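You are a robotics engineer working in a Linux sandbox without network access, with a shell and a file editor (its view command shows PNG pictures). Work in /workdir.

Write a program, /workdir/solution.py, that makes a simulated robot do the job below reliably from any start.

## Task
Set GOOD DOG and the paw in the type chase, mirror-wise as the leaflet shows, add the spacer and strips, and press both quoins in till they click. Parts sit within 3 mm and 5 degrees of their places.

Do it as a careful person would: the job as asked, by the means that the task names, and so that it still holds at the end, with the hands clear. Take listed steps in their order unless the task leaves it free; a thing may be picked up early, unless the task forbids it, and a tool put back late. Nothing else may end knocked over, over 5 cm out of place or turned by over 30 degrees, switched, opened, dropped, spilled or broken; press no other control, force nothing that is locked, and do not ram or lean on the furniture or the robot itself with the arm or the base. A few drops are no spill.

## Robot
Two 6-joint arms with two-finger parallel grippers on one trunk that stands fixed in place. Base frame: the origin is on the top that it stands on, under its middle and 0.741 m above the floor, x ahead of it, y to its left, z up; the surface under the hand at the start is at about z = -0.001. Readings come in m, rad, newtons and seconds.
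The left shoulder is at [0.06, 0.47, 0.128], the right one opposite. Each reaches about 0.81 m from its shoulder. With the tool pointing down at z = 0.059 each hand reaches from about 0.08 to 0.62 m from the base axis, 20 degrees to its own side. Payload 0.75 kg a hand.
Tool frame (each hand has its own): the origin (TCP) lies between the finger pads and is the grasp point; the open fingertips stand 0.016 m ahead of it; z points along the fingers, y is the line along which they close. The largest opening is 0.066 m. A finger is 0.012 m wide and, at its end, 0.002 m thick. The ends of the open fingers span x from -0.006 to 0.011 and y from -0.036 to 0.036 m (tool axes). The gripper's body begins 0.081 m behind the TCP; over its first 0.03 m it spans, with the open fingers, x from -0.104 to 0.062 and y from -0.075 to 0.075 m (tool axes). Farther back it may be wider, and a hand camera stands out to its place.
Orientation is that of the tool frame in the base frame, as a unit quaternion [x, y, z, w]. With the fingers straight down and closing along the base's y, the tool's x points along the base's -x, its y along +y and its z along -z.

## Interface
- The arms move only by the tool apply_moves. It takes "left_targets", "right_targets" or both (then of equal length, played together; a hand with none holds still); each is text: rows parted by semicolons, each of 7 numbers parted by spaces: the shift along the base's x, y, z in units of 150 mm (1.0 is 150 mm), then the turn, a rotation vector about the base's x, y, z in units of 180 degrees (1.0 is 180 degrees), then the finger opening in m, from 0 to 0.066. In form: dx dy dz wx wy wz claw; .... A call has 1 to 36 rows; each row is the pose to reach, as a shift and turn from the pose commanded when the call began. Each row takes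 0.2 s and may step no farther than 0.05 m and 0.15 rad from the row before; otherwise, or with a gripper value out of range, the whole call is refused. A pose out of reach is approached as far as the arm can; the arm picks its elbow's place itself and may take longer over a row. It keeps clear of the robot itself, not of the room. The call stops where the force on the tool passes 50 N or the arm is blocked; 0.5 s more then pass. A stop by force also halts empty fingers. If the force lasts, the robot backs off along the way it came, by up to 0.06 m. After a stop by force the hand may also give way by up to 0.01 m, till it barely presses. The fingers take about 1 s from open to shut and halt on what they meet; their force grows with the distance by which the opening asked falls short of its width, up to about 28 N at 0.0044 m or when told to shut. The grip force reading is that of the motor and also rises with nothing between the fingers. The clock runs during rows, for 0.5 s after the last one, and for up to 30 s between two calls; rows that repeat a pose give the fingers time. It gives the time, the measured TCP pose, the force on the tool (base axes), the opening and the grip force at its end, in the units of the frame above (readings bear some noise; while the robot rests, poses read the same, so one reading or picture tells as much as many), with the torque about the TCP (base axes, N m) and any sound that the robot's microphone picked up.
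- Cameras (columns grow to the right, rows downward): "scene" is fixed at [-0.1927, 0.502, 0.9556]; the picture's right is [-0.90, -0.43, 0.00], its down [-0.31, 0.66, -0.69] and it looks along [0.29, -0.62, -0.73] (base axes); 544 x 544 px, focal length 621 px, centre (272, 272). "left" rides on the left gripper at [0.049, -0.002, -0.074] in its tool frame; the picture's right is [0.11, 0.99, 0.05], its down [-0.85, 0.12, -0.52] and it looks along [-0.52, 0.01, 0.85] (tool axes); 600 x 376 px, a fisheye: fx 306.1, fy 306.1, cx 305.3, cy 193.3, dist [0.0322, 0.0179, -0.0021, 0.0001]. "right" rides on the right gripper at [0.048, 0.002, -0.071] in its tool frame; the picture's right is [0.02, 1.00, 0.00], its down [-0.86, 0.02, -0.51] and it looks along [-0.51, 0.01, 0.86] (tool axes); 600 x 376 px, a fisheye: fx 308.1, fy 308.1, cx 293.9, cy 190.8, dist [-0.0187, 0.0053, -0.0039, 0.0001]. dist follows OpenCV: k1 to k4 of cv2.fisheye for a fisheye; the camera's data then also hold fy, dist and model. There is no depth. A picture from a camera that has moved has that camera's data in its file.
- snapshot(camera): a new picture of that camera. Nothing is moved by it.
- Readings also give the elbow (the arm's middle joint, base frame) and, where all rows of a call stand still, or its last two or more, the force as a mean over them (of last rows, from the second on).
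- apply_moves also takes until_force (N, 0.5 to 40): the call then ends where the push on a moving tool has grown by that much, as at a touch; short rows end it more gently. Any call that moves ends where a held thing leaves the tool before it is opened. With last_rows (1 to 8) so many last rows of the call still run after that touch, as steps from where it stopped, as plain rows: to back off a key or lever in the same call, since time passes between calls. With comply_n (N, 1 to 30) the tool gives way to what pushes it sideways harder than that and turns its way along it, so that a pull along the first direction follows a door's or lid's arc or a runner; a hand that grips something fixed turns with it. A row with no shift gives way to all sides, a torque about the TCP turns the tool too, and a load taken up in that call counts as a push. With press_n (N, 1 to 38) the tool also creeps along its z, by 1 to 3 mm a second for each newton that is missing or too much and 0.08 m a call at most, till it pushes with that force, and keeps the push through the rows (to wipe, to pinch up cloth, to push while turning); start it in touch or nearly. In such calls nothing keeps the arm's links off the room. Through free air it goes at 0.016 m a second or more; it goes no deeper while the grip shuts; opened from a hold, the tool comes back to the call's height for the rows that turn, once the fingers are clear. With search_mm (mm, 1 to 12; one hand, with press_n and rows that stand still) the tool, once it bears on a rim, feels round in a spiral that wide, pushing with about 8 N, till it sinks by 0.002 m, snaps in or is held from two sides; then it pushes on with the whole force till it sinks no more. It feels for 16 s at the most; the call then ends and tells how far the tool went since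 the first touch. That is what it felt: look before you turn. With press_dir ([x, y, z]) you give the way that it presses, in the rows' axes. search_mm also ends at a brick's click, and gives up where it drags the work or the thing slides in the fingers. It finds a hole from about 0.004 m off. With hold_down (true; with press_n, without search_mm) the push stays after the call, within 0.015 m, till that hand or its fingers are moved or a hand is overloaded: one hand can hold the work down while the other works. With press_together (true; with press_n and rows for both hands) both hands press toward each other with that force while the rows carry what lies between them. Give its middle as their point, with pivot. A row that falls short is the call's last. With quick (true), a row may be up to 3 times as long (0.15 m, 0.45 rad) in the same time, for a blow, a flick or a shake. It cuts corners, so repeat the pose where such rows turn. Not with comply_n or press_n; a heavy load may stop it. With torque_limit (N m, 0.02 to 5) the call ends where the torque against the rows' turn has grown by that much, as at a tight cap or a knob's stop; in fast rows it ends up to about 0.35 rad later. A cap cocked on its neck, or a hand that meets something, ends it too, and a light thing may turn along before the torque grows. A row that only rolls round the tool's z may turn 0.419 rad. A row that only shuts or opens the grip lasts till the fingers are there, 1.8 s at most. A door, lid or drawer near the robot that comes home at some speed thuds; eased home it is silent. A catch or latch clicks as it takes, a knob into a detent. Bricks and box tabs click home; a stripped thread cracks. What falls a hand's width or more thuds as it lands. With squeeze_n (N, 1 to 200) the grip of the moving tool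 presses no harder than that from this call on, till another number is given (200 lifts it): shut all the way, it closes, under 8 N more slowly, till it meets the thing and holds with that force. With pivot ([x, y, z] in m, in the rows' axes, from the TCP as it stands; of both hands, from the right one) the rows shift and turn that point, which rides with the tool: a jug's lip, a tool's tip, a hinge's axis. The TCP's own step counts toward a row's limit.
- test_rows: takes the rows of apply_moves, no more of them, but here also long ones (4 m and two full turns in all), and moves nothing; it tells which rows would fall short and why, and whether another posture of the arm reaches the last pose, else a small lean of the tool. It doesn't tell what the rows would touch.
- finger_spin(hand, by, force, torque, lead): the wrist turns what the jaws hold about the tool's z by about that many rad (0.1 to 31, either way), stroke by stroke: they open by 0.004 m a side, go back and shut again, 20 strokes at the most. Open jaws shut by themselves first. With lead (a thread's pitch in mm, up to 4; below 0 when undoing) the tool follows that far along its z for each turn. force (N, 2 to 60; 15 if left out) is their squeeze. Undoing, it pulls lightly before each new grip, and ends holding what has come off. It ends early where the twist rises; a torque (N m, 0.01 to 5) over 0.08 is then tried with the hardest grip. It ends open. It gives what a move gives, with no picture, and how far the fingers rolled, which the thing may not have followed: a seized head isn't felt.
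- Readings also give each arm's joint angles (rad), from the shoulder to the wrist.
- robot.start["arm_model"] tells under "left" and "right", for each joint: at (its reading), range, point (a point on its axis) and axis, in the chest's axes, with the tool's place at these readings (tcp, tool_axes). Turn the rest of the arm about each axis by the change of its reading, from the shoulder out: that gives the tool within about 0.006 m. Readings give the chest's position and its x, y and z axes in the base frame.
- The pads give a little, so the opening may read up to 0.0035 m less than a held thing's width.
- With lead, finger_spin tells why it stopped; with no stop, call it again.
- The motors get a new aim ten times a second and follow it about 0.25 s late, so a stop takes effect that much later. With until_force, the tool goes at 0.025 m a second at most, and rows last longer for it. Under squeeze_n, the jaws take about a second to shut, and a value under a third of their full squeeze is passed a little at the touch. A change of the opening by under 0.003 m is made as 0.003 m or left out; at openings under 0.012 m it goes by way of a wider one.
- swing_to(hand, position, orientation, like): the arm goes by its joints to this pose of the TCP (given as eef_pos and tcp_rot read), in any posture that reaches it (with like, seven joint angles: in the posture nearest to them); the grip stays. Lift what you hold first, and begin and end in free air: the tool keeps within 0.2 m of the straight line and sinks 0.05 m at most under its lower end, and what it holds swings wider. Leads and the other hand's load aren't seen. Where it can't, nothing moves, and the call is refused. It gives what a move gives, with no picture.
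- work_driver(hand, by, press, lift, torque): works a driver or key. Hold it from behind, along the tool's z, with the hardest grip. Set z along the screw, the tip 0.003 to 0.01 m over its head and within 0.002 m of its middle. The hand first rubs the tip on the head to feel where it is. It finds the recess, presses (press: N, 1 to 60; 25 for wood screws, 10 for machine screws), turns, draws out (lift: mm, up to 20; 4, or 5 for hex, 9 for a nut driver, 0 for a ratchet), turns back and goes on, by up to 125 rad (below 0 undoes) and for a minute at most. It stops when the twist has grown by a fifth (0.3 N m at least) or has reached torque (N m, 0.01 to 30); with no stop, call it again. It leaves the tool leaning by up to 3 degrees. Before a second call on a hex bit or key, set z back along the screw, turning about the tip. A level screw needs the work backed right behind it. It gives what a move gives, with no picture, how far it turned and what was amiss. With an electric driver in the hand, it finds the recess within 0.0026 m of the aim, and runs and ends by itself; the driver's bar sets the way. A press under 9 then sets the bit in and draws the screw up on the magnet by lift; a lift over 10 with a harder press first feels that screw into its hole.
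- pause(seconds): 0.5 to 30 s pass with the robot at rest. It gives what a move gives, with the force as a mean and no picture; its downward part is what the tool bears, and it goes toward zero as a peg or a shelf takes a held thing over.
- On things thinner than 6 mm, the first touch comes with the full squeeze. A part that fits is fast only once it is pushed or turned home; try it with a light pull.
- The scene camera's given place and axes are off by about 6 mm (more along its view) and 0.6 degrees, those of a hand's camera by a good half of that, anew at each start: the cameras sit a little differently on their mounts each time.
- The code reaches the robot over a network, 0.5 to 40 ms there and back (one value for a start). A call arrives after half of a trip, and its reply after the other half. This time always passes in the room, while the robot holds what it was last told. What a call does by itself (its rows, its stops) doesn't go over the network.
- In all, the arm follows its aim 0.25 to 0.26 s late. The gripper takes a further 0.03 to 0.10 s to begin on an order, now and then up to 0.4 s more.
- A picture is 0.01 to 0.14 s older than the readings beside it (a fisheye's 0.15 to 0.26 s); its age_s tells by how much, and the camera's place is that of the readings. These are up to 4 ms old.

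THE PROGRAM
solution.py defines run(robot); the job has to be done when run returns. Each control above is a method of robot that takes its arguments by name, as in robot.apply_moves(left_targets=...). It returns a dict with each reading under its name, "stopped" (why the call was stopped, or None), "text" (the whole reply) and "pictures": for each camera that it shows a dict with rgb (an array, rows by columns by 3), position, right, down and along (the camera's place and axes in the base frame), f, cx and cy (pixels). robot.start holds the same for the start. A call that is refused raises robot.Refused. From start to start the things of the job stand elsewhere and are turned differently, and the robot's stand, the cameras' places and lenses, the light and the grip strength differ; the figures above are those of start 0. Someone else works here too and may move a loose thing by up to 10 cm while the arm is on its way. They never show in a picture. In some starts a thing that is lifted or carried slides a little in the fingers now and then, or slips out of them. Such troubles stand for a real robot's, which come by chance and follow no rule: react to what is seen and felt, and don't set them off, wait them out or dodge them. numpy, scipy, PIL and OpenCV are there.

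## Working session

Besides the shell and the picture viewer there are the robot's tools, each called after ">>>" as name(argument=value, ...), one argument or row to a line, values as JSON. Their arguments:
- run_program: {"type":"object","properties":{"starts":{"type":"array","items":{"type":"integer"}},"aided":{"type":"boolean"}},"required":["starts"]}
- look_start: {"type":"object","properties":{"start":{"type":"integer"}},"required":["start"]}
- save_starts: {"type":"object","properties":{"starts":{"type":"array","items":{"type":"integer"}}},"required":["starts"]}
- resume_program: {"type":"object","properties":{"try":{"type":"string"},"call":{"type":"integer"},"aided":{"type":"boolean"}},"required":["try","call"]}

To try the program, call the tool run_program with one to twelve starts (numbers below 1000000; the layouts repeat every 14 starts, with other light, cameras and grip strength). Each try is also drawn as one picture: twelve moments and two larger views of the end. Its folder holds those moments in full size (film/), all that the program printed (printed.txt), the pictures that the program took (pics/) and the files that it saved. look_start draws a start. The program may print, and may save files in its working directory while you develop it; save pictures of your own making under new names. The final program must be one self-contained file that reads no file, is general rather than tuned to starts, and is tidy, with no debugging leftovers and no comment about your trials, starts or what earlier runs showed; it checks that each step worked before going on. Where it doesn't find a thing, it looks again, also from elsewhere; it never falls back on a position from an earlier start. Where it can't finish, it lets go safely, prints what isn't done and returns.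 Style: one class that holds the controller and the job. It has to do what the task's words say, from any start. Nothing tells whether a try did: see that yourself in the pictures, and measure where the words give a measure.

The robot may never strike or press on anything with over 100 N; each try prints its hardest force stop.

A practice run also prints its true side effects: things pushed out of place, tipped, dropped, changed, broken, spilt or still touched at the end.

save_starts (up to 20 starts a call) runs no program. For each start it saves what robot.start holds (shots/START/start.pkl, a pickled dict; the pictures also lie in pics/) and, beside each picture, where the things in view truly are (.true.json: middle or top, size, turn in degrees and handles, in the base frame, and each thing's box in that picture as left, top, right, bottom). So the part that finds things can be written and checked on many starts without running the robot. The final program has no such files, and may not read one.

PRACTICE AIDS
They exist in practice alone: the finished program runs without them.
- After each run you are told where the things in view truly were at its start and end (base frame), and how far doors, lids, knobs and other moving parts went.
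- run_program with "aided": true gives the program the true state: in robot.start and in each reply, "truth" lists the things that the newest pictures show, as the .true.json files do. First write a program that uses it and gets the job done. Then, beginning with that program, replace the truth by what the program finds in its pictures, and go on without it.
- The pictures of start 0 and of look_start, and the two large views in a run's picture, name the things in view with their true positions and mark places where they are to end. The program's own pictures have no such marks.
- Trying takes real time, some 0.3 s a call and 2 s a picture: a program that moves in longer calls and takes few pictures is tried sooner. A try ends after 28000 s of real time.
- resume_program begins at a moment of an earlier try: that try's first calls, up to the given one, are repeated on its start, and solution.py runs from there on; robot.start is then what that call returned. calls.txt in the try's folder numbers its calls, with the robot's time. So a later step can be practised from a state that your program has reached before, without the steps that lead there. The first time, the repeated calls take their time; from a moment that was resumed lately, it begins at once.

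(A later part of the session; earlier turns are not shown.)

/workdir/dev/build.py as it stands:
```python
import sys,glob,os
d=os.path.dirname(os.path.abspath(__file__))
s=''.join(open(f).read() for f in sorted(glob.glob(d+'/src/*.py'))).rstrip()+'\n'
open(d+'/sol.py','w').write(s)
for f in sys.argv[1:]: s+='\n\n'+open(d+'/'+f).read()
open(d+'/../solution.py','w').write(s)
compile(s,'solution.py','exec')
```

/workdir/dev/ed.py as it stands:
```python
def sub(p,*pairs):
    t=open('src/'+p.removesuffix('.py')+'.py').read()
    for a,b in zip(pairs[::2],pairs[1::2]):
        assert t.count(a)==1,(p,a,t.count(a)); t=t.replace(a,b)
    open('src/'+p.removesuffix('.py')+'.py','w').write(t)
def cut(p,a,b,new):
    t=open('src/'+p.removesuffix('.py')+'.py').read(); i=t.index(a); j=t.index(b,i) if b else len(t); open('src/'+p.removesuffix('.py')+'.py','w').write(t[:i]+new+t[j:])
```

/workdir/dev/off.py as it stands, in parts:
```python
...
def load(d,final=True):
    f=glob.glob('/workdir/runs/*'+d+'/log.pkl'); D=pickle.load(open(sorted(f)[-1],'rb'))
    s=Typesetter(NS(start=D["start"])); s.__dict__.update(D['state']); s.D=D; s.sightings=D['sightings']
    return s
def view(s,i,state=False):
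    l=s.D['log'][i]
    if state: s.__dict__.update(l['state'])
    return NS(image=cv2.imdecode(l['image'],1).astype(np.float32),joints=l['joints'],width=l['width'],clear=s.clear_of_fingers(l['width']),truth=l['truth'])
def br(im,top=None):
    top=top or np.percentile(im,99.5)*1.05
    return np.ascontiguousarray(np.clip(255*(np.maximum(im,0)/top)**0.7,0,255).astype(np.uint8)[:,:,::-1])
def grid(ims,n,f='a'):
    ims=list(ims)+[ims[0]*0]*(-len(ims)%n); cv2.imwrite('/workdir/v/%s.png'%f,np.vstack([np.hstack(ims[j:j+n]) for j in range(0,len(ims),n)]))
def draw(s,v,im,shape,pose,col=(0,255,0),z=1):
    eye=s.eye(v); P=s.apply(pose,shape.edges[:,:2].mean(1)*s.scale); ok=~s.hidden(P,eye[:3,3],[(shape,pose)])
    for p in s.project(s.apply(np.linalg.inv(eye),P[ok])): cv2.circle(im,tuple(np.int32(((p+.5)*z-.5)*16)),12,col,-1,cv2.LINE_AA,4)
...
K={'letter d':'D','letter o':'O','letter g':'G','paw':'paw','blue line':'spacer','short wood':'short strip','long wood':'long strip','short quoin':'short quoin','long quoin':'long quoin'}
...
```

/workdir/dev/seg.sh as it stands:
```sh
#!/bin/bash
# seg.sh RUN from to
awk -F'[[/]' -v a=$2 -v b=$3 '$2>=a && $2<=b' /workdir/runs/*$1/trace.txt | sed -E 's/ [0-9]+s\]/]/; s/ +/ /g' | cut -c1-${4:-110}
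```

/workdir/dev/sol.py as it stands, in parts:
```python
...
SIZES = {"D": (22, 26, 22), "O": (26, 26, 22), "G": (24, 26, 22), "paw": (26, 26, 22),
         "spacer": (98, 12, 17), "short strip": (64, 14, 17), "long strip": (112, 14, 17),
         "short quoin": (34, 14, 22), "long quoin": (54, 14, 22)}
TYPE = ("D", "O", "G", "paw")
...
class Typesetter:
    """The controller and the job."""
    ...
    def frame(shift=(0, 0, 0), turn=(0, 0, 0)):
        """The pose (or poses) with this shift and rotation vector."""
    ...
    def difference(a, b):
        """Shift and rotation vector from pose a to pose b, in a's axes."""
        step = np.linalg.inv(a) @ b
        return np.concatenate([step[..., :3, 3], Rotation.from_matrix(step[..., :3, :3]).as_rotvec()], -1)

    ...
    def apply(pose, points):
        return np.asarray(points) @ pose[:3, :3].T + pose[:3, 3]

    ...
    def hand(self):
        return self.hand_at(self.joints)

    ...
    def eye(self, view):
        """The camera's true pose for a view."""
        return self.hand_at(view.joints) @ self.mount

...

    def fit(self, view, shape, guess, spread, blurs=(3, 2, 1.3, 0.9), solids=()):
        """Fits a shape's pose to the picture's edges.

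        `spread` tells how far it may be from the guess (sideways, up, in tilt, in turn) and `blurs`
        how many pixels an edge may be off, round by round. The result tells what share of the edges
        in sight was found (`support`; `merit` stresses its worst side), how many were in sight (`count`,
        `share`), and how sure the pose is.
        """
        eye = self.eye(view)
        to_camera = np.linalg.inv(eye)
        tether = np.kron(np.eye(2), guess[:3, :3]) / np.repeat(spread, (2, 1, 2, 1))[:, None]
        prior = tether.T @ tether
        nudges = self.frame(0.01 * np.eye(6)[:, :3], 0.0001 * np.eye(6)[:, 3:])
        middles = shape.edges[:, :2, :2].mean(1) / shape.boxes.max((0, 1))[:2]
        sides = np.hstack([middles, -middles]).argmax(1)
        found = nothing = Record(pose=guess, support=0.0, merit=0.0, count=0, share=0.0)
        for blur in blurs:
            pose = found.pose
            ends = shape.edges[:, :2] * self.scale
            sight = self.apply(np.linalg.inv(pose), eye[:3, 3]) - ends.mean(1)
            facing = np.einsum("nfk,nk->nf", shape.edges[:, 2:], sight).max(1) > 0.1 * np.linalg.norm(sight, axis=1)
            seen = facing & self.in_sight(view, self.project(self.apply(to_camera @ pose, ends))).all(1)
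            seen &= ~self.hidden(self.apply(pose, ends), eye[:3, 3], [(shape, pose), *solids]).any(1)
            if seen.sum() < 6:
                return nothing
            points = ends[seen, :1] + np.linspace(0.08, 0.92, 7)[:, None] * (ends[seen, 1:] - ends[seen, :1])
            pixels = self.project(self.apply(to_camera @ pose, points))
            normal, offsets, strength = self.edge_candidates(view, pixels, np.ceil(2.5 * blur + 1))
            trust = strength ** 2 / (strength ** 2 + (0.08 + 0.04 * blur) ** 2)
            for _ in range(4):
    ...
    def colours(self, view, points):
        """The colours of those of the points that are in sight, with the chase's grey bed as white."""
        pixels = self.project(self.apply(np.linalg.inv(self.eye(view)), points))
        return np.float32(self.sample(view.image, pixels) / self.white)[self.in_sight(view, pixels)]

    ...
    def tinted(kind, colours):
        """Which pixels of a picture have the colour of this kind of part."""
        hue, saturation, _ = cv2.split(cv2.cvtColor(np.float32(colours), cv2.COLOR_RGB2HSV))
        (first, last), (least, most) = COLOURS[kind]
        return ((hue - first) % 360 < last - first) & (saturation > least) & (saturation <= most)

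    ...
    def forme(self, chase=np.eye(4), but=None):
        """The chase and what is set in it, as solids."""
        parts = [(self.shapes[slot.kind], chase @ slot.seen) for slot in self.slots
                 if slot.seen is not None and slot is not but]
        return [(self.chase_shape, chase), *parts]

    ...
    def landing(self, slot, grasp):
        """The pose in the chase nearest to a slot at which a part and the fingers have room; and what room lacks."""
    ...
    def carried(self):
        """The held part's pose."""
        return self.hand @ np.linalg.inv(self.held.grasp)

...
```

View /workdir/v/a.png

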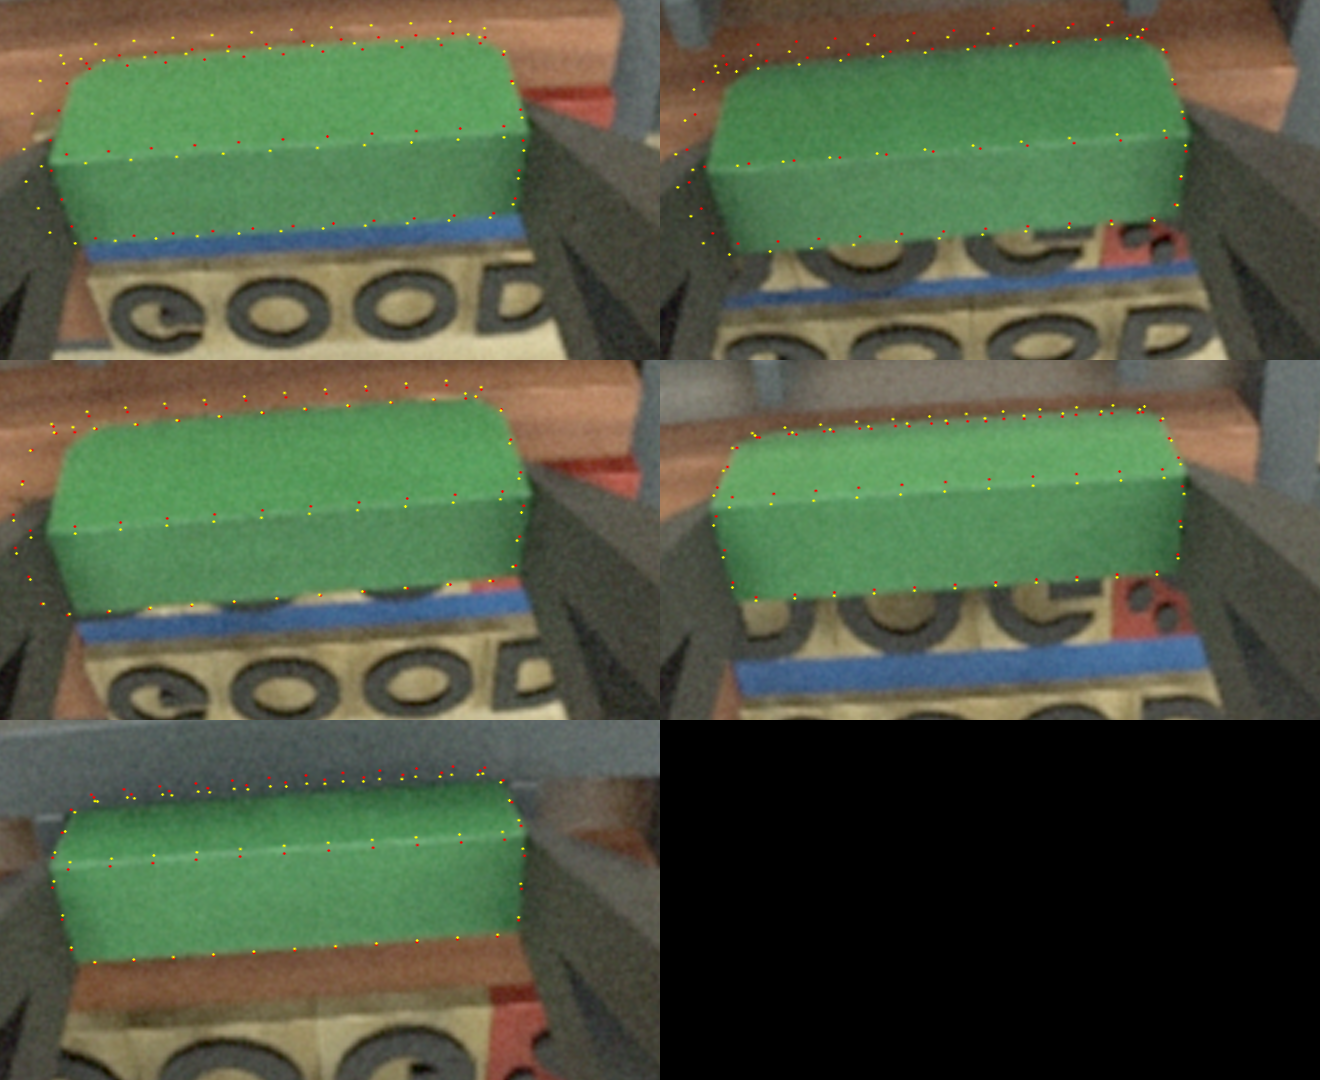

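```bash
cd /workdir/dev; cat > wg.py <<'E'
from off import *
import copy,os
runs=[d.split('/')[-1] for d in sorted(glob.glob('/workdir/runs/032_*'))]
def frames():
    for r in runs:
        s=load(r); L=s.D['log']
        for i,l in enumerate(L):
            if l['by']=='lay' and L[i-1]['by']!='lay':
                v=view(s,i,True); s.reply=s.D['calls'][l['n']-2][3]; s.held=copy.deepcopy(s.held)
                P=s.carried(); T=min([x for x in v.truth if any(k in x['name'] and K[k]==s.held.kind for k in K)],key=lambda x:np.linalg.norm(np.array(x['centre'])*1000-P[:3,3]))
                yield r,i,s,v,np.array(T['centre'])*1000
def test(fns,mags=(0,)):
    rng=np.random.default_rng(0); R=[]
    for r,i,s,v,T in frames():
        g=s.held.grasp.copy(); row=[s.carried()[:3,3]-T]
        for m in mags:
            a=rng.uniform(0,2*np.pi); d=s.frame(m*np.array([np.cos(a),0,np.sin(a)]),Y*rng.uniform(-1,1)*m*.04)
            for f in fns:
                s.held.grasp=g@d; f(s,v); row.append(s.carried()[:3,3]-T)
        R.append((r,i,s.held.kind,np.array(row)))
    E=np.array([x[3] for x in R]); rr=np.array([x[0] for x in R]); kk=np.array([x[2] if x[2] not in TYPE else 'type' for x in R])
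    for r in runs: E[rr==r]-=np.median(E[rr==r][:,1],0)
    N=np.linalg.norm(E*(1,1,.6),axis=2)
    for k in sorted(set(kk)): print('%-12s'%k,' '.join('%.1f/%.1f/%-2d'%(np.median(c),c.max(),(c>2.5).sum()) for c in N[kk==k].T))
    return R,N
if __name__=='__main__': test([Typesetter.watch_grasp],(0,3,6))
E
time python3 wg.py
```

```text
long quoin   0.8/1.8/0  0.8/4.4/1  0.8/4.8/1  2.2/5.2/5 
long strip   1.3/2.5/1  0.8/2.6/1  0.8/3.7/1  1.0/7.3/1 
short quoin  1.1/2.2/0  0.8/1.7/0  0.9/1.7/0  1.2/8.7/3 
short strip  0.8/1.7/0  0.8/2.3/0  0.9/1.8/0  1.3/5.9/2 
spacer       0.9/3.0/1  0.7/1.2/0  0.7/1.8/0  1.1/3.1/4 
type         0.8/2.6/1  0.7/2.5/0  0.7/2.1/0  0.7/6.0/4 
real	1m15.265s
user	1m14.928s
sys	0m0.446s
```

```bash
cd /workdir/dev; cat > t.py <<'E'
from ed import *
sub('d_cam','''blurs=(3, 2, 1.3, 0.9), solids=()):''','''blurs=(3, 2, 1.3, 0.9), solids=(), axes=np.eye(3)):''',
'''        `spread` tells how far it may be from the guess (sideways, up, in tilt, in turn) and `blurs`
        how many pixels an edge may be off, round by round. The result tells what share of the edges
        in sight was found (`support`; `merit` stresses its worst side), how many were in sight (`count`,
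        `share`), and how sure the pose is.
''','''        `spread` tells how far it may be from the guess (across and along the last of the `axes`, in tilt and
        in turn) and `blurs` how many pixels an edge may be off, round by round. The result tells what share
        of the edges in sight was found (`support`; `merit` stresses its worst side), how many were in sight
        (`count`, `share`), and how sure the pose is.
''','np.kron(np.eye(2), guess[:3, :3])','np.kron(np.eye(2), axes.T @ guess[:3, :3])')
E
python3 t.py; python3 build.py; cat > t.py <<'E'
from wg import *
def filled(self,view,kind,pose):
    inner=self.shapes[kind].body.edges[:,0]; inner=inner*(1-2.4/np.array(SIZES[kind]))
    c=self.colours(view,self.apply(pose,inner*self.scale))
    return self.tinted(kind,c[None]).mean() if len(c) and kind not in TYPE else 0
C={}
def mk(wf,wd,first=False,sp=(2.5,.7,.02,.08),bl=(6,4,3,2,1.3,.9)):
    def f(self,view):
        kind=self.held.kind; hand=self.hand; P=self.carried()
        if first:
            G=[hand@self.frame(4*sh,sw*Y)@np.linalg.inv(self.held.grasp) for sh,sw in product((0*X,X,-X,Z,-Z),(0,-.2,.2))]
            so=self.forme(self.chase)
            C['f']=[self.fit(view,self.shapes[kind],g,sp,b,so,hand[:3,[2,0,1]]) for g in G for b in (bl,bl[2:])]
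            for e in C['f']: e.fill=filled(self,view,kind,e.pose); e.d=np.linalg.norm((e.pose-P)[:3,3])
        b=max(C['f'],key=lambda e:e.support+wf*e.fill-wd*e.d)
        if b.support>.5: self.held.grasp=np.linalg.inv(b.pose)@hand
    return f
R,N=test([mk(0,0,True),mk(.5,0),mk(.5,.01),mk(1,.02)],(0,6))
for x,n in zip(R,N):
    if n[[3,7]].max()>2.5: print(x[:3],n)
E
time python3 t.py
```

```text
long quoin   0.8/1.9/0  0.9/4.8/1  0.9/4.5/1  0.8/4.5/1  0.8/2.6/1  0.8/2.1/0  0.8/2.1/0  0.8/2.1/0  0.8/2.1/0 
long strip   1.4/2.6/1  0.6/3.7/1  0.6/3.7/1  0.7/1.6/0  0.7/1.6/0  0.7/6.4/2  0.7/6.4/2  0.7/6.4/3  0.8/6.4/4 
short quoin  1.2/2.1/0  0.8/1.7/0  0.8/1.7/0  0.9/1.7/0  0.9/1.7/0  0.9/1.7/0  0.9/1.7/0  0.9/1.7/0  0.9/1.7/0 
short strip  0.8/1.7/0  0.9/2.3/0  0.9/2.3/0  0.8/2.0/0  0.8/2.0/0  1.2/4.6/1  1.2/4.6/1  1.2/4.6/1  1.3/6.3/4 
spacer       0.9/3.0/1  0.5/1.1/0  0.5/1.1/0  0.6/1.2/0  0.7/1.2/0  0.8/2.7/1  0.8/2.7/1  1.0/2.7/1  1.5/5.6/4 
type         0.8/2.7/1  0.6/2.4/0  0.6/2.4/0  0.6/2.2/0  0.6/2.2/0  0.6/2.3/0  0.6/2.3/0  0.7/2.3/0  0.7/2.7/1 
('032_start209', 43, 'spacer') [1.3  0.54 0.54 0.97 0.97 2.75 2.75 2.75 2.75]
('032_start209', 78, 'long strip') [2.6  1.41 1.41 1.41 1.41 2.72 2.72 2.72 2.72]
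('032_start214', 72, 'long strip') [1.22 0.6  0.6  0.6  0.6  6.38 6.38 6.38 6.38]
('032_start3015', 80, 'long strip') [1.24 0.98 0.98 1.61 1.61 1.7  1.7  5.86 5.86]
('032_start3015', 91, 'long quoin') [0.47 4.79 4.48 4.48 2.58 1.49 1.49 1.49 1.49]
('032_start7013', 70, 'short strip') [1.59 2.04 2.04 2.04 2.04 4.6  4.6  4.6  4.6 ]
real	2m2.933s
user	2m2.874s
sys	0m0.240s
```

```bash
cd /workdir/dev; sed -n '1,/^    return f/p' t.py > t2.py; cat >> t2.py <<'E'
s=load('032_start3015'); v=view(s,91,True); s.reply=s.D['calls'][s.D['log'][91]['n']-2][3]; P=s.carried()
mk(0,0,True)(s,v); seen=[]; ims=[]
for e in sorted(C['f'],key=lambda e:-e.support):
    d=s.difference(P,e.pose)
    if all(abs(d-x).max()>.7 for x in seen):
        seen.append(d); print('%.2f %.2f fill %.2f'%(e.support,e.merit,e.fill),d[:3],np.degrees(d[3:]))
        z=3; im=cv2.resize(br(v.image),None,fx=z,fy=z,interpolation=cv2.INTER_CUBIC); draw(s,v,im,s.shapes[s.held.kind],e.pose,(0,255,255),z); ims.append(im[130*z:250*z,190*z:410*z])
grid(ims[:4],2)
print(s.scale,[x['size'] for x in v.truth if 'long' in x['name']],s.width)
E
python3 t2.py
```

```text
0.71 0.62 fill 0.75 [-0.26 -4.25  4.75] [-0.98  0.11  0.4 ]
0.66 0.58 fill 0.78 [-0.29 -3.61  3.99] [-4.7   0.05  0.29]
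0.66 0.55 fill 0.76 [ 0.8  -3.57  3.96] [-1.    0.02  0.14]
0.64 0.54 fill 0.83 [-0.19  1.27 -3.29] [-10.58  -0.08  -0.36]
0.61 0.57 fill 0.87 [-0.01  4.71  0.8 ] [14.13  0.21 -0.16]
0.61 0.56 fill 0.86 [-0.29 -0.24  4.61] [ 8.82  0.3  -0.01]
0.50 0.47 fill 0.87 [-0.21 -1.12  4.53] [-12.34   0.33   0.16]
0.49 0.41 fill 0.63 [-0.28 -3.81  1.24] [-14.82  -0.37   0.71]
0.47 0.37 fill 0.75 [-0.6  -4.65  0.26] [27.85  0.19  0.33]
0.44 0.36 fill 1.00 [-0.31  2.17 -4.98] [14.84  0.1  -0.13]
0.37 0.31 fill 0.66 [ 0.15 -3.01  0.56] [ 4.34 -0.16  0.26]
0.35 0.28 fill 0.87 [ 0.04  5.95 -1.07] [ 5.54  0.28 -0.67]
0.33 0.28 fill 0.66 [ 0.68 -1.14 -2.55] [10.65 -0.26  0.74]
0.946866236864432 [[0.106, 0.013, 0.016], [0.051, 0.013, 0.021]] 50.1
```

View /workdir/v/a.png

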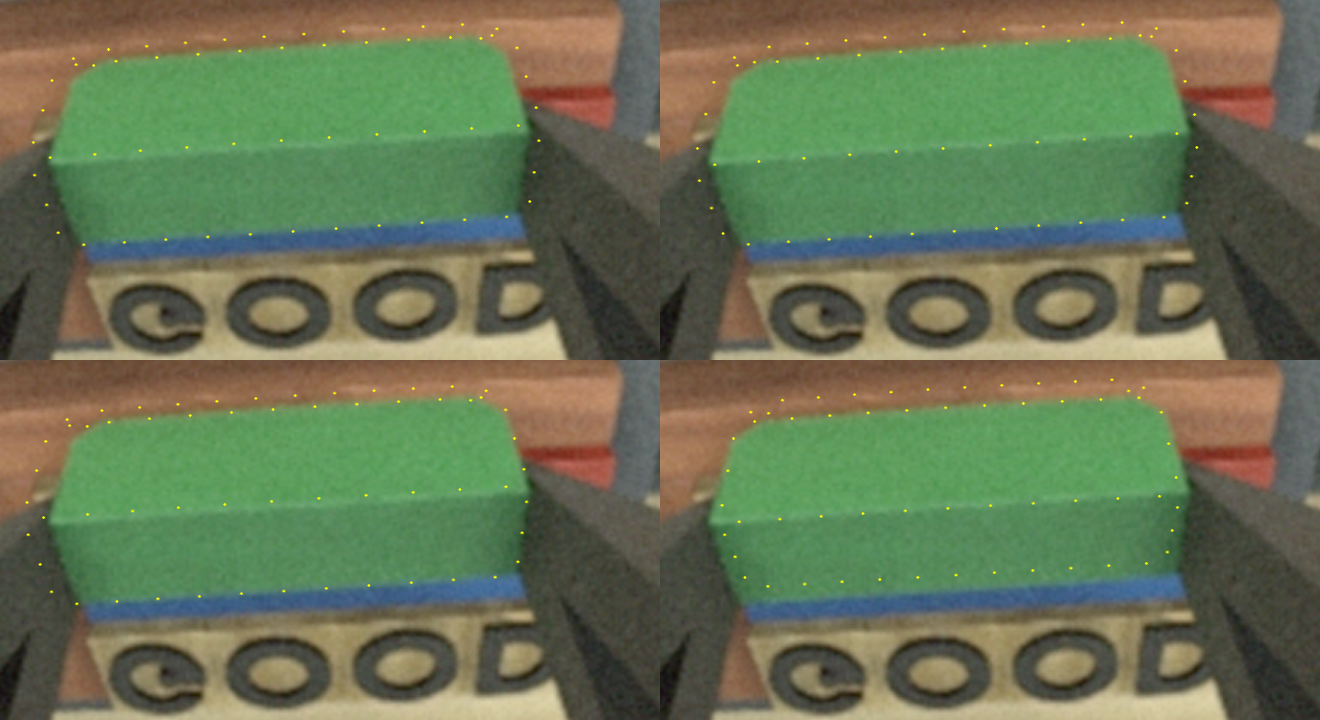

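```bash
cd /workdir/dev; cat > t.py <<'E'
from ed import *
sub('d_cam','''            facing = np.einsum("nfk,nk->nf", shape.edges[:, 2:], sight).max(1) > 0.1 * np.linalg.norm(sight, axis=1)
''','''            faces = np.einsum("nfk,nk->fn", shape.edges[:, 2:], sight) > 0.1 * np.linalg.norm(sight, axis=1)
            facing = faces.any(0) & ~(faces.all(0) & blunt)
''','''        found = nothing =''','''        blunt = abs((shape.edges[:, 2] * shape.edges[:, 3]).sum(1) - 0.9) < 0.08
        found = nothing =''')
E
python3 t.py; python3 build.py; cat > t.py <<'E'
from wg import *
C={}
def mk(wd,first=False,blur=False,sp=(2.5,.7,.02,.08),bl=(6,4,3,2,1.3,.9)):
    def f(self,view):
        kind=self.held.kind; hand=self.hand; P=self.carried()
        if first:
            if blur:
                own=np.float32(self.tinted(kind,view.image/self.white)); m=np.minimum(4*cv2.GaussianBlur(own,(0,0),2.5),1)[...,None]
                view=NS(**vars(view)|dict(image=m*view.image+(1-m)*cv2.GaussianBlur(view.image,(0,0),4)))
            G=[hand@self.frame(4*sh,sw*Y)@np.linalg.inv(self.held.grasp) for sh,sw in product((0*X,X,-X,Z,-Z),(0,-.17,.17))]
            so=self.forme(self.chase)
            C['f']=[self.fit(view,self.shapes[kind],g,sp,b,so,hand[:3,[2,0,1]]) for g in G for b in (bl,bl[3:])]
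            for e in C['f']: e.d=np.linalg.norm((e.pose-P)[:3,3])
        b=max(C['f'],key=lambda e:e.support-wd*e.d)
        if b.support>.5: self.held.grasp=np.linalg.inv(b.pose)@hand
    return f
R,N=test([mk(0,True),mk(.008),mk(0,True,True),mk(.008)],(0,6))
for x,n in zip(R,N):
    if n[1:].max()>2.5: print(x[:3],n)
E
time python3 t.py
```

```text
long quoin   0.8/1.9/0  0.9/2.2/0  0.9/2.0/0  0.9/2.2/0  0.9/2.2/0  0.8/11.2/2  0.8/7.9/1  0.9/2.1/0  0.9/2.1/0 
long strip   1.4/2.6/1  0.6/4.5/1  0.7/4.5/1  0.8/4.4/1  0.8/4.4/1  0.7/6.4/2  0.7/7.7/3  0.7/6.4/2  0.7/7.7/3 
short quoin  1.2/2.2/0  0.8/1.7/0  0.9/1.7/0  0.8/1.7/0  0.8/1.7/0  0.9/1.7/0  0.9/1.7/0  0.9/1.6/0  0.9/1.6/0 
short strip  0.8/1.7/0  0.9/2.3/0  0.9/2.0/0  0.9/2.2/0  0.9/2.1/0  1.1/1.8/0  1.1/4.4/1  1.1/4.5/1  1.3/5.1/3 
spacer       0.9/3.0/1  0.5/1.1/0  0.6/1.1/0  0.9/1.3/0  0.9/1.3/0  0.8/1.6/0  0.9/2.3/0  0.8/2.0/0  0.7/2.6/1 
type         0.8/2.7/1  0.6/2.8/2  0.6/2.6/1  0.6/3.0/2  0.6/3.0/2  0.6/2.2/0  0.7/2.2/0  0.7/2.8/1  0.7/2.8/1 
('032_start209', 78, 'long strip') [2.59 1.4  1.4  1.4  1.4  5.12 5.12 4.15 4.15]
('032_start210', 54, 'paw') [2.69 2.08 2.56 2.96 2.96 2.05 2.05 2.8  2.8 ]
('032_start210', 71, 'D') [1.22 2.79 2.16 2.13 2.13 2.03 2.03 2.04 2.04]
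('032_start211', 47, 'spacer') [1.35 0.28 0.96 1.27 1.27 1.53 2.27 1.91 2.61]
('032_start212', 68, 'short strip') [1.23 0.86 0.86 0.86 0.86 1.02 1.02 1.02 5.06]
('032_start214', 67, 'short strip') [0.47 0.59 0.59 0.56 0.56 0.98 0.98 0.99 4.19]
('032_start214', 72, 'long strip') [1.23 0.61 0.61 0.89 0.89 6.37 6.37 6.43 6.43]
('032_start3015', 80, 'long strip') [1.35 1.08 1.08 1.05 1.05 1.64 7.71 1.89 7.71]
('032_start6003', 24, 'D') [1.03 2.54 1.32 2.56 2.56 1.43 1.43 1.57 1.57]
('032_start6003', 85, 'long quoin') [0.68 0.74 0.74 0.82 0.82 7.91 7.91 0.82 0.82]
('032_start7013', 70, 'short strip') [1.59 2.04 2.04 2.13 2.13 1.35 4.42 4.48 4.48]
('032_start7013', 75, 'long strip') [2.11 4.46 4.46 4.43 4.43 0.8  0.8  0.81 0.81]
('032_start7013', 86, 'long quoin') [ 0.83  0.99  0.86  1.09  1.09 11.21  0.89  0.99  0.99]
real	3m42.354s
user	3m41.916s
sys	0m0.596s
```

```bash
cd /workdir/dev; sed -n '1,/^    return f/p' t.py > t2.py; cat >> t2.py <<'E'
ims=[]
for r,i in (('7013',75),('214',72),('3015',80),('7013',70)):
    s=load('032_start'+r); v=view(s,i,True); s.reply=s.D['calls'][s.D['log'][i]['n']-2][3]; P=s.carried()
    z=2; im=cv2.resize(br(v.image),None,fx=z,fy=z,interpolation=cv2.INTER_CUBIC); draw(s,v,im,s.shapes[s.held.kind],P,(0,0,255),z)
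    mk(0,True)(s,v); seen=[]; draw(s,v,im,s.shapes[s.held.kind],s.carried(),(0,255,255),z); ims.append(im[:,220*z:380*z])
    for e in sorted(C['f'],key=lambda e:-e.support):
        d=s.difference(P,e.pose)
        if all(abs(d-x).max()>.7 for x in seen) and len(seen)<3: seen.append(d); print(r,'%.2f %.2f'%(e.support,e.merit),d[:3],np.degrees(d[3:]))
grid(ims,4)
E
python3 t2.py
```

```text
7013 0.80 0.78 [1.59 0.01 7.27] [-0.06  6.99 -0.18]
7013 0.80 0.77 [-0.58 -0.01  7.25] [-0.06  8.97 -0.16]
7013 0.79 0.76 [-0.71  0.02  8.  ] [-0.07  9.57 -0.18]
214 0.92 0.90 [-0.69 -0.04  2.01] [ 0.03  1.77 -0.23]
214 0.92 0.88 [ 0.26 -0.04  1.96] [ 0.04  1.18 -0.19]
214 0.90 0.87 [-2.8  -0.14  0.87] [ 0.05 -1.63  0.08]
3015 0.89 0.85 [ 0.82 -0.22  1.81] [ 0.3  -0.72 -0.46]
3015 0.88 0.86 [-0.52  0.02  0.13] [ 0.57  0.39 -0.2 ]
3015 0.83 0.70 [-3.33 -0.15  0.79] [ 0.16 -2.   -0.53]
7013 0.94 0.94 [ 0.44 -0.04 -0.14] [ 0.02  1.86 -0.44]
7013 0.92 0.91 [-0.37 -0.03  0.84] [ 0.01  1.28 -0.25]
7013 0.92 0.90 [-1.05 -0.03 -0.22] [ 0.02  1.94 -0.27]
```

View /workdir/v/a.png

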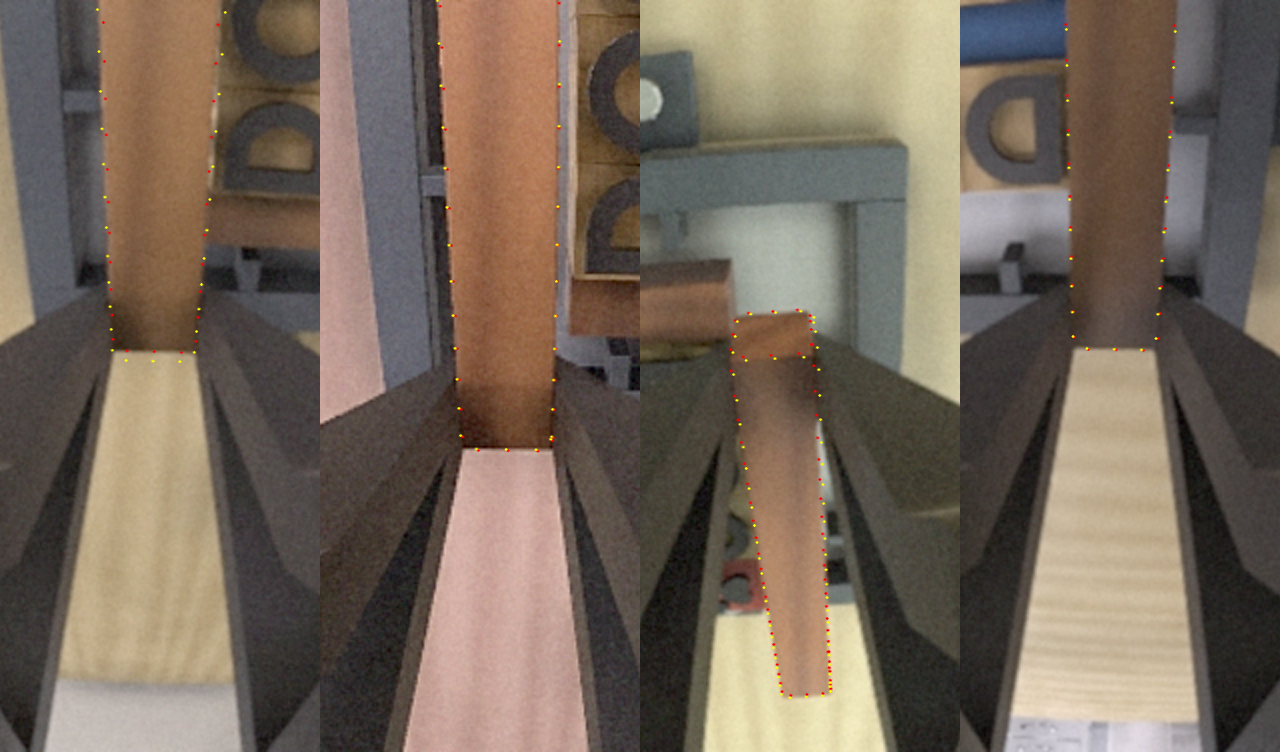

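```bash
cd /workdir/dev; sed -n '1,/^    return f/p' t.py | sed 's/e.support-wd/e.merit-wd/; s/bl\[3:\]/bl[2:]/' > t2.py; cp t2.py t3.py; cat >> t2.py <<'E'
R,N=test([mk(0.005,True),mk(.012)],(0,3,6))
E
cat >> t3.py <<'E'
R,N=test([mk(0.005,True,True),mk(.012)],(0,3,6))
E
OMP_NUM_THREADS=1 python3 t2.py > o2 & OMP_NUM_THREADS=1 python3 t3.py > o3; wait; cat o2; echo; cat o3
```

```text
long quoin   0.8/1.9/0  0.9/2.1/0  0.9/2.1/0  0.9/2.1/0  0.9/2.1/0  0.9/8.9/1  0.9/8.9/1 
long strip   1.4/2.6/1  0.6/3.4/1  0.9/3.4/1  0.7/3.0/1  0.7/3.0/1  0.7/5.2/2  0.7/5.2/2 
short quoin  1.2/2.1/0  0.8/1.6/0  0.8/1.6/0  0.8/1.7/0  0.8/1.7/0  0.8/1.6/0  0.8/1.6/0 
short strip  0.9/1.7/0  0.9/2.0/0  0.9/2.0/0  0.9/1.9/0  0.9/1.9/0  0.9/2.5/0  0.9/1.6/0 
spacer       0.9/2.9/1  0.6/0.9/0  0.6/0.9/0  0.7/1.2/0  0.7/1.2/0  0.9/3.4/2  0.9/3.4/2 
type         0.8/2.7/1  0.6/2.8/1  0.6/2.8/1  0.7/2.7/1  0.7/2.7/1  0.6/2.6/1  0.6/2.6/1 

long quoin   0.7/1.9/0  0.8/2.2/0  0.8/2.2/0  0.9/2.2/0  0.9/2.2/0  0.8/2.2/0  0.8/2.2/0 
long strip   1.3/2.5/1  0.7/3.6/1  0.9/3.6/1  0.7/3.1/1  0.7/3.1/1  0.9/5.0/2  0.9/5.0/2 
short quoin  1.1/2.1/0  0.8/1.7/0  0.8/1.7/0  0.8/1.7/0  0.8/1.7/0  0.8/1.7/0  0.8/1.7/0 
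short strip  0.8/1.7/0  0.9/2.0/0  0.9/2.0/0  0.9/2.0/0  0.9/2.0/0  0.9/2.5/0  0.8/1.7/0 
spacer       0.8/2.8/1  0.9/1.3/0  0.8/1.3/0  0.7/1.4/0  0.7/1.4/0  0.8/3.3/1  0.8/3.9/1 
type         0.8/2.6/1  0.7/2.8/1  0.7/2.8/1  0.6/3.0/3  0.7/2.8/2  0.7/4.1/4  0.7/6.0/4 
```

```bash
cd /workdir/dev; for n in 209 210 211; do echo "== $n"; python3 tr.py 032_start$n; done; n=$(grep "STEP long strip 1" ../runs/032_start209/trace.txt | cut -d/ -f1 | tr -d '['); ./seg.sh 032_start209 $n 436 80| grep -v -E "meas inspect|chase " | sed 's/<genexpr>.//' | head -48; echo; n=$(grep "STEP long strip 1" ../runs/032_start210/trace.txt | cut -d/ -f1 | tr -d '['); ./seg.sh 032_start210 $n $((n+11)) 80| grep -v -E "meas inspect|chase "
```

```text
== 209
448/89 TRACE long strip  [ 155 -100    0] up[0 0 1] 0.82 | true [153 -98   2] 0
== 210
340 meas confirm D None
== 211
49 meas confirm D None
348/78 TRACE D  [155 -99   5] up[0 0 1] 0.79 | true [ 158 -101    8] 0
[384/75] STEP long strip 1 None
[384/75] plan long strip [419. -78. 1.] cost 2.0 tilt 6 yaw 77 clear 17 spare 14
[385/75] mv approach.travel [-1.4 0.3 0.8] w66.0 
[386/76] meas confirm long strip ('0.88/0.46', '0.9 1.9 -0.6 -0.0 -0.0 -0.1')
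[386/76] plan long strip [417. -77. 0.] cost 2.0 tilt 6 yaw 77 clear 18 spare 14
[387/76] mv pick.settle [-2.1 -0.1 -3.3] w29.1 
[388/76] mv pick.settle [0.3 0.2 1.9] w29.1 
[389/76] mv pick.settle [-0.2 -0.8 -2.7] w29.1 
[390/76] mv pick.settle [1.2 2.9 5. ] w29.1 
[392/76] mv let_go [0.2 0.5 2.2] w29.1 
[393/76] mv let_go [1. 0.6 0.9] w66.0 
[393/76] STEP long strip 2 None
[393/76] plan long strip [417. -77. 0.] cost 2.8 tilt 18 yaw 77 clear 15 spare 1
[394/76] mv approach.travel [-0. 1.6 1.1] w66.0 
[395/77] meas confirm long strip ('0.86/0.46', '1.3 -0.2 -0.2 0.0 -0.0 -0.1')
[395/77] plan long strip [417. -76. 0.] cost 2.8 tilt 18 yaw 77 clear 14 spare 1
[396/77] mv pick.settle [-1.2 -1. -2.5] w29.1 
[397/77] mv pick.settle [ 0.2 -0.1 -0.5] w29.1 
[398/77] mv pick.settle [-0.1 -1.1 -1.6] w29.1 
[399/77] mv pick.settle [0.8 1.3 2.9] w29.1 
[400/77] mv pick.settle [-1.5 -0.7 -1.3] w29.1 
[401/77] mv pick.settle [ 0.3 -1.4 -2.6] w29.1 
[403/77] mv pick [-0. -0.5 -1. ] w13.6 
[405/77] mv lay.travel [0.7 0.6 1.7] w13.6 
[406/78] meas watch_grasp long strip ('0.88/0.22', '-1.2 -0.0 1.8 -0.1 -0.4 0.0'
[407/78] mv settle [-0.6 1.4 1.1] w13.6 
[408/78] mv settle [0.8 0.6 0.2] w13.6 
[409/78] mv settle [0.6 0.6 0.5] w13.6 
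[410/78] mv settle [-0.5 -0.5 -0.5] w13.6 
[411/78] mv settle [-0.3 -0.3 0.7] w13.6 
[412/78] mv lay [-0.2 0.6 5.1] w13.6 
[413/79] meas watch_grasp long strip ('0.92/0.22', '-0.4 0.2 1.0 -0.1 0.0 -0.3')
[414/79] mv lay.travel [1.6 0.7 1. ] w13.6 
[415/80] meas watch_grasp long strip ('0.96/0.22', '-0.5 0.1 0.3 -0.0 0.5 -0.1')
[416/80] mv settle [-0.8 0.2 0.3] w13.6 
[417/80] mv settle [-0.2 0.4 0.5] w13.6 
[418/80] mv lay [-0.7 1.5 4.7] w13.6 
[419/81] meas watch_grasp long strip ('0.96/0.22', '0.3 0.2 -0.1 -0.0 0.1 -0.1')
[420/81] mv lay.travel [ 0. -1.2 1.5] w13.6 
[421/82] meas watch_grasp long strip ('0.96/0.22', '-0.0 -0.6 -0.0 0.0 -0.1 0.2'
[422/82] mv settle [-0.2 -1.3 -0.2] w13.6 
[423/82] mv settle [-0.6 0.3 -1. ] w13.6 
[424/82] mv settle [ 0.2 -0.6 0.2] w13.6 
[425/82] mv settle [1.3 0.8 0.5] w13.6 
[426/82] mv lay [0.2 2. 5.7] w13.6 
[427/83] meas watch_grasp long strip ('0.95/0.22', '-0.2 0.4 -0.2 -0.0 -0.1 0.1'
[428/83] mv lay.travel [0.9 0.6 0.4] w13.6 
[429/84] meas watch_grasp long strip ('0.91/0.22', '0.2 0.0 0.3 -0.0 -0.1 -0.0')

[400/79] STEP long strip 1 None
[400/79] plan long strip [374. 42. 7.] cost 1.7 tilt 0 yaw 100 clear 41 spare 14
[401/79] mv approach.travel [ 0.3 -0.6 1.8] w65.8 
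[402/80] meas confirm long strip ('0.76/1.00', '1.7 0.6 0.5 0.0 -0.1 0.1')
[402/80] plan long strip [373. 43. 7.] cost 1.7 tilt 0 yaw 100 clear 42 spare 14
[403/80] mv pick.settle [-0.8 -0.4 -1.3] w28.8 
[404/80] mv pick.settle [-0.8 -0.5 -1.4] w28.8 
[405/80] mv pick.settle [0.5 2.2 5. ] w28.8 
[406/80] mv pick.settle [-2.5 -3.1 -5. ] w28.8 
[408/80] mv let_go [ 0.1 -0.3 0.6] w28.8 
[409/80] mv let_go [-0.2 -0.9 3.1] w65.8 
[409/80] STEP long strip 2 None
[409/80] plan long strip [373. 43. 7.] cost 2.8 tilt 18 yaw 100 clear 30 spare 1
[410/80] mv approach.travel [-0.8 1.4 -1.6] w65.8 
[411/81] meas confirm long strip ('0.68/1.00', '0.5 0.6 -0.1 -0.1 -0.0 -0.1')
[411/81] plan long strip [373. 44. 7.] cost 2.8 tilt 18 yaw 100 clear 30 spare 1
```

```bash
cd /workdir/dev; n=$(grep "STEP D 1" ../runs/032_start211/trace.txt | tail -1| cut -d/ -f1 | tr -d '['); ./seg.sh 032_start211 $n 340 90| grep -E "plan|lay \[|watch|mv pick" | head -12; cat > t2.py <<'E'
from off import *
ims=[]
for r,i,k in (('209',79,10),('209',81,10),('211',68,8),('211',70,8)):
    s=load('032_start'+r); v=view(s,i,True); s.reply=s.D['calls'][s.D['log'][i]['n']-2][3]; P=s.carried(); sl=s.slots[k]; I=np.linalg.inv(s.chase)
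    z=2; im=cv2.resize(br(v.image),None,fx=z,fy=z,interpolation=cv2.INTER_CUBIC); ims.append(im[60*z:280*z,140*z:460*z])
    L,lack=s.landing(sl,s.held.grasp); print(r,'scale %.2f'%s.scale,'land',(L-sl.pose)[:3,3],lack,'part',(I@P-sl.pose)[:3,3],'hand',(I@s.hand)[:3,3],'grasp',s.held.grasp[:3,3],s.held.grasp[:3,2],s.reply['right_contact_force'])
grid(ims,2)
E
python3 t2.py
```

```text
[302/65] plan D [ 206. -355. 8.] cost 0.6 tilt 12 yaw 86 clear 34 spare 14 
[304/66] plan D [ 207. -355. 7.] cost 0.6 tilt 12 yaw 87 clear 33 spare 14 
[305/66] mv pick.settle [0.5 0.3 0.9] w40.0 
[306/66] mv pick.settle [-0.2 0.2 -0.3] w40.0 
[308/66] mv pick [-0. -1.1 0.1] w24.8 
[310/67] meas watch_grasp D ('0.77/0.68', '-1.3 0.0 0.1 -0.3 5.9 0.1')
[313/67] mv lay [ 0.4 -0.6 0.7] w24.8 
[314/68] meas watch_grasp D ('0.72/0.68', '-1.0 -0.0 -0.6 -0.1 5.1 -0.3')
[316/69] meas watch_grasp D ('0.78/0.68', '1.5 -0.2 0.6 -0.4 -7.0 -0.0')
[319/69] mv lay [-0.1 -0.5 0. ] w24.8 
[320/70] meas watch_grasp D ('0.76/0.68', '-2.8 0.0 0.5 0.2 13.4 0.2')
[322/71] meas watch_grasp D ('0.75/0.65', '3.5 0.0 0.5 -0.2 -15.1 -0.2')
209 scale 1.05 land [ 3.09 -3.99  0.  ] 1.4241360772431844 part [ 3.27 -3.72  5.01] hand [ 48.72 -29.47  12.42] grasp [53.84  0.18 -1.46] [ 0.3   0.   -0.95] [-3.0, -1.8, 13.9]
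209 scale 1.05 land [ 2.5  -4.56  0.  ] 1.5559757505593759 part [ 1.38 -4.76  4.95] hand [ 47.69 -30.06  11.81] grasp [54.69  0.23 -2.2 ] [ 0.31  0.01 -0.95] [-4.6, -3.5, 12.1]
211 scale 1.00 land [ 3.43 -7.49  0.  ] 0.0 part [ 3.93 -6.83  1.01] hand [ 28.68 -11.04  14.2 ] grasp [ 1.76 -0.06  2.19] [ 0.31  0.01 -0.95] [1.0, 0.4, 4.7]
211 scale 1.00 land [ 3.43 -7.49  0.  ] 0.0 part [ 3.94 -7.5   0.47] hand [ 28.22 -11.5   13.83] grasp [1.3  0.16 2.36] [ 0.28  0.02 -0.96] [0.4, 0.1, 4.9]
```

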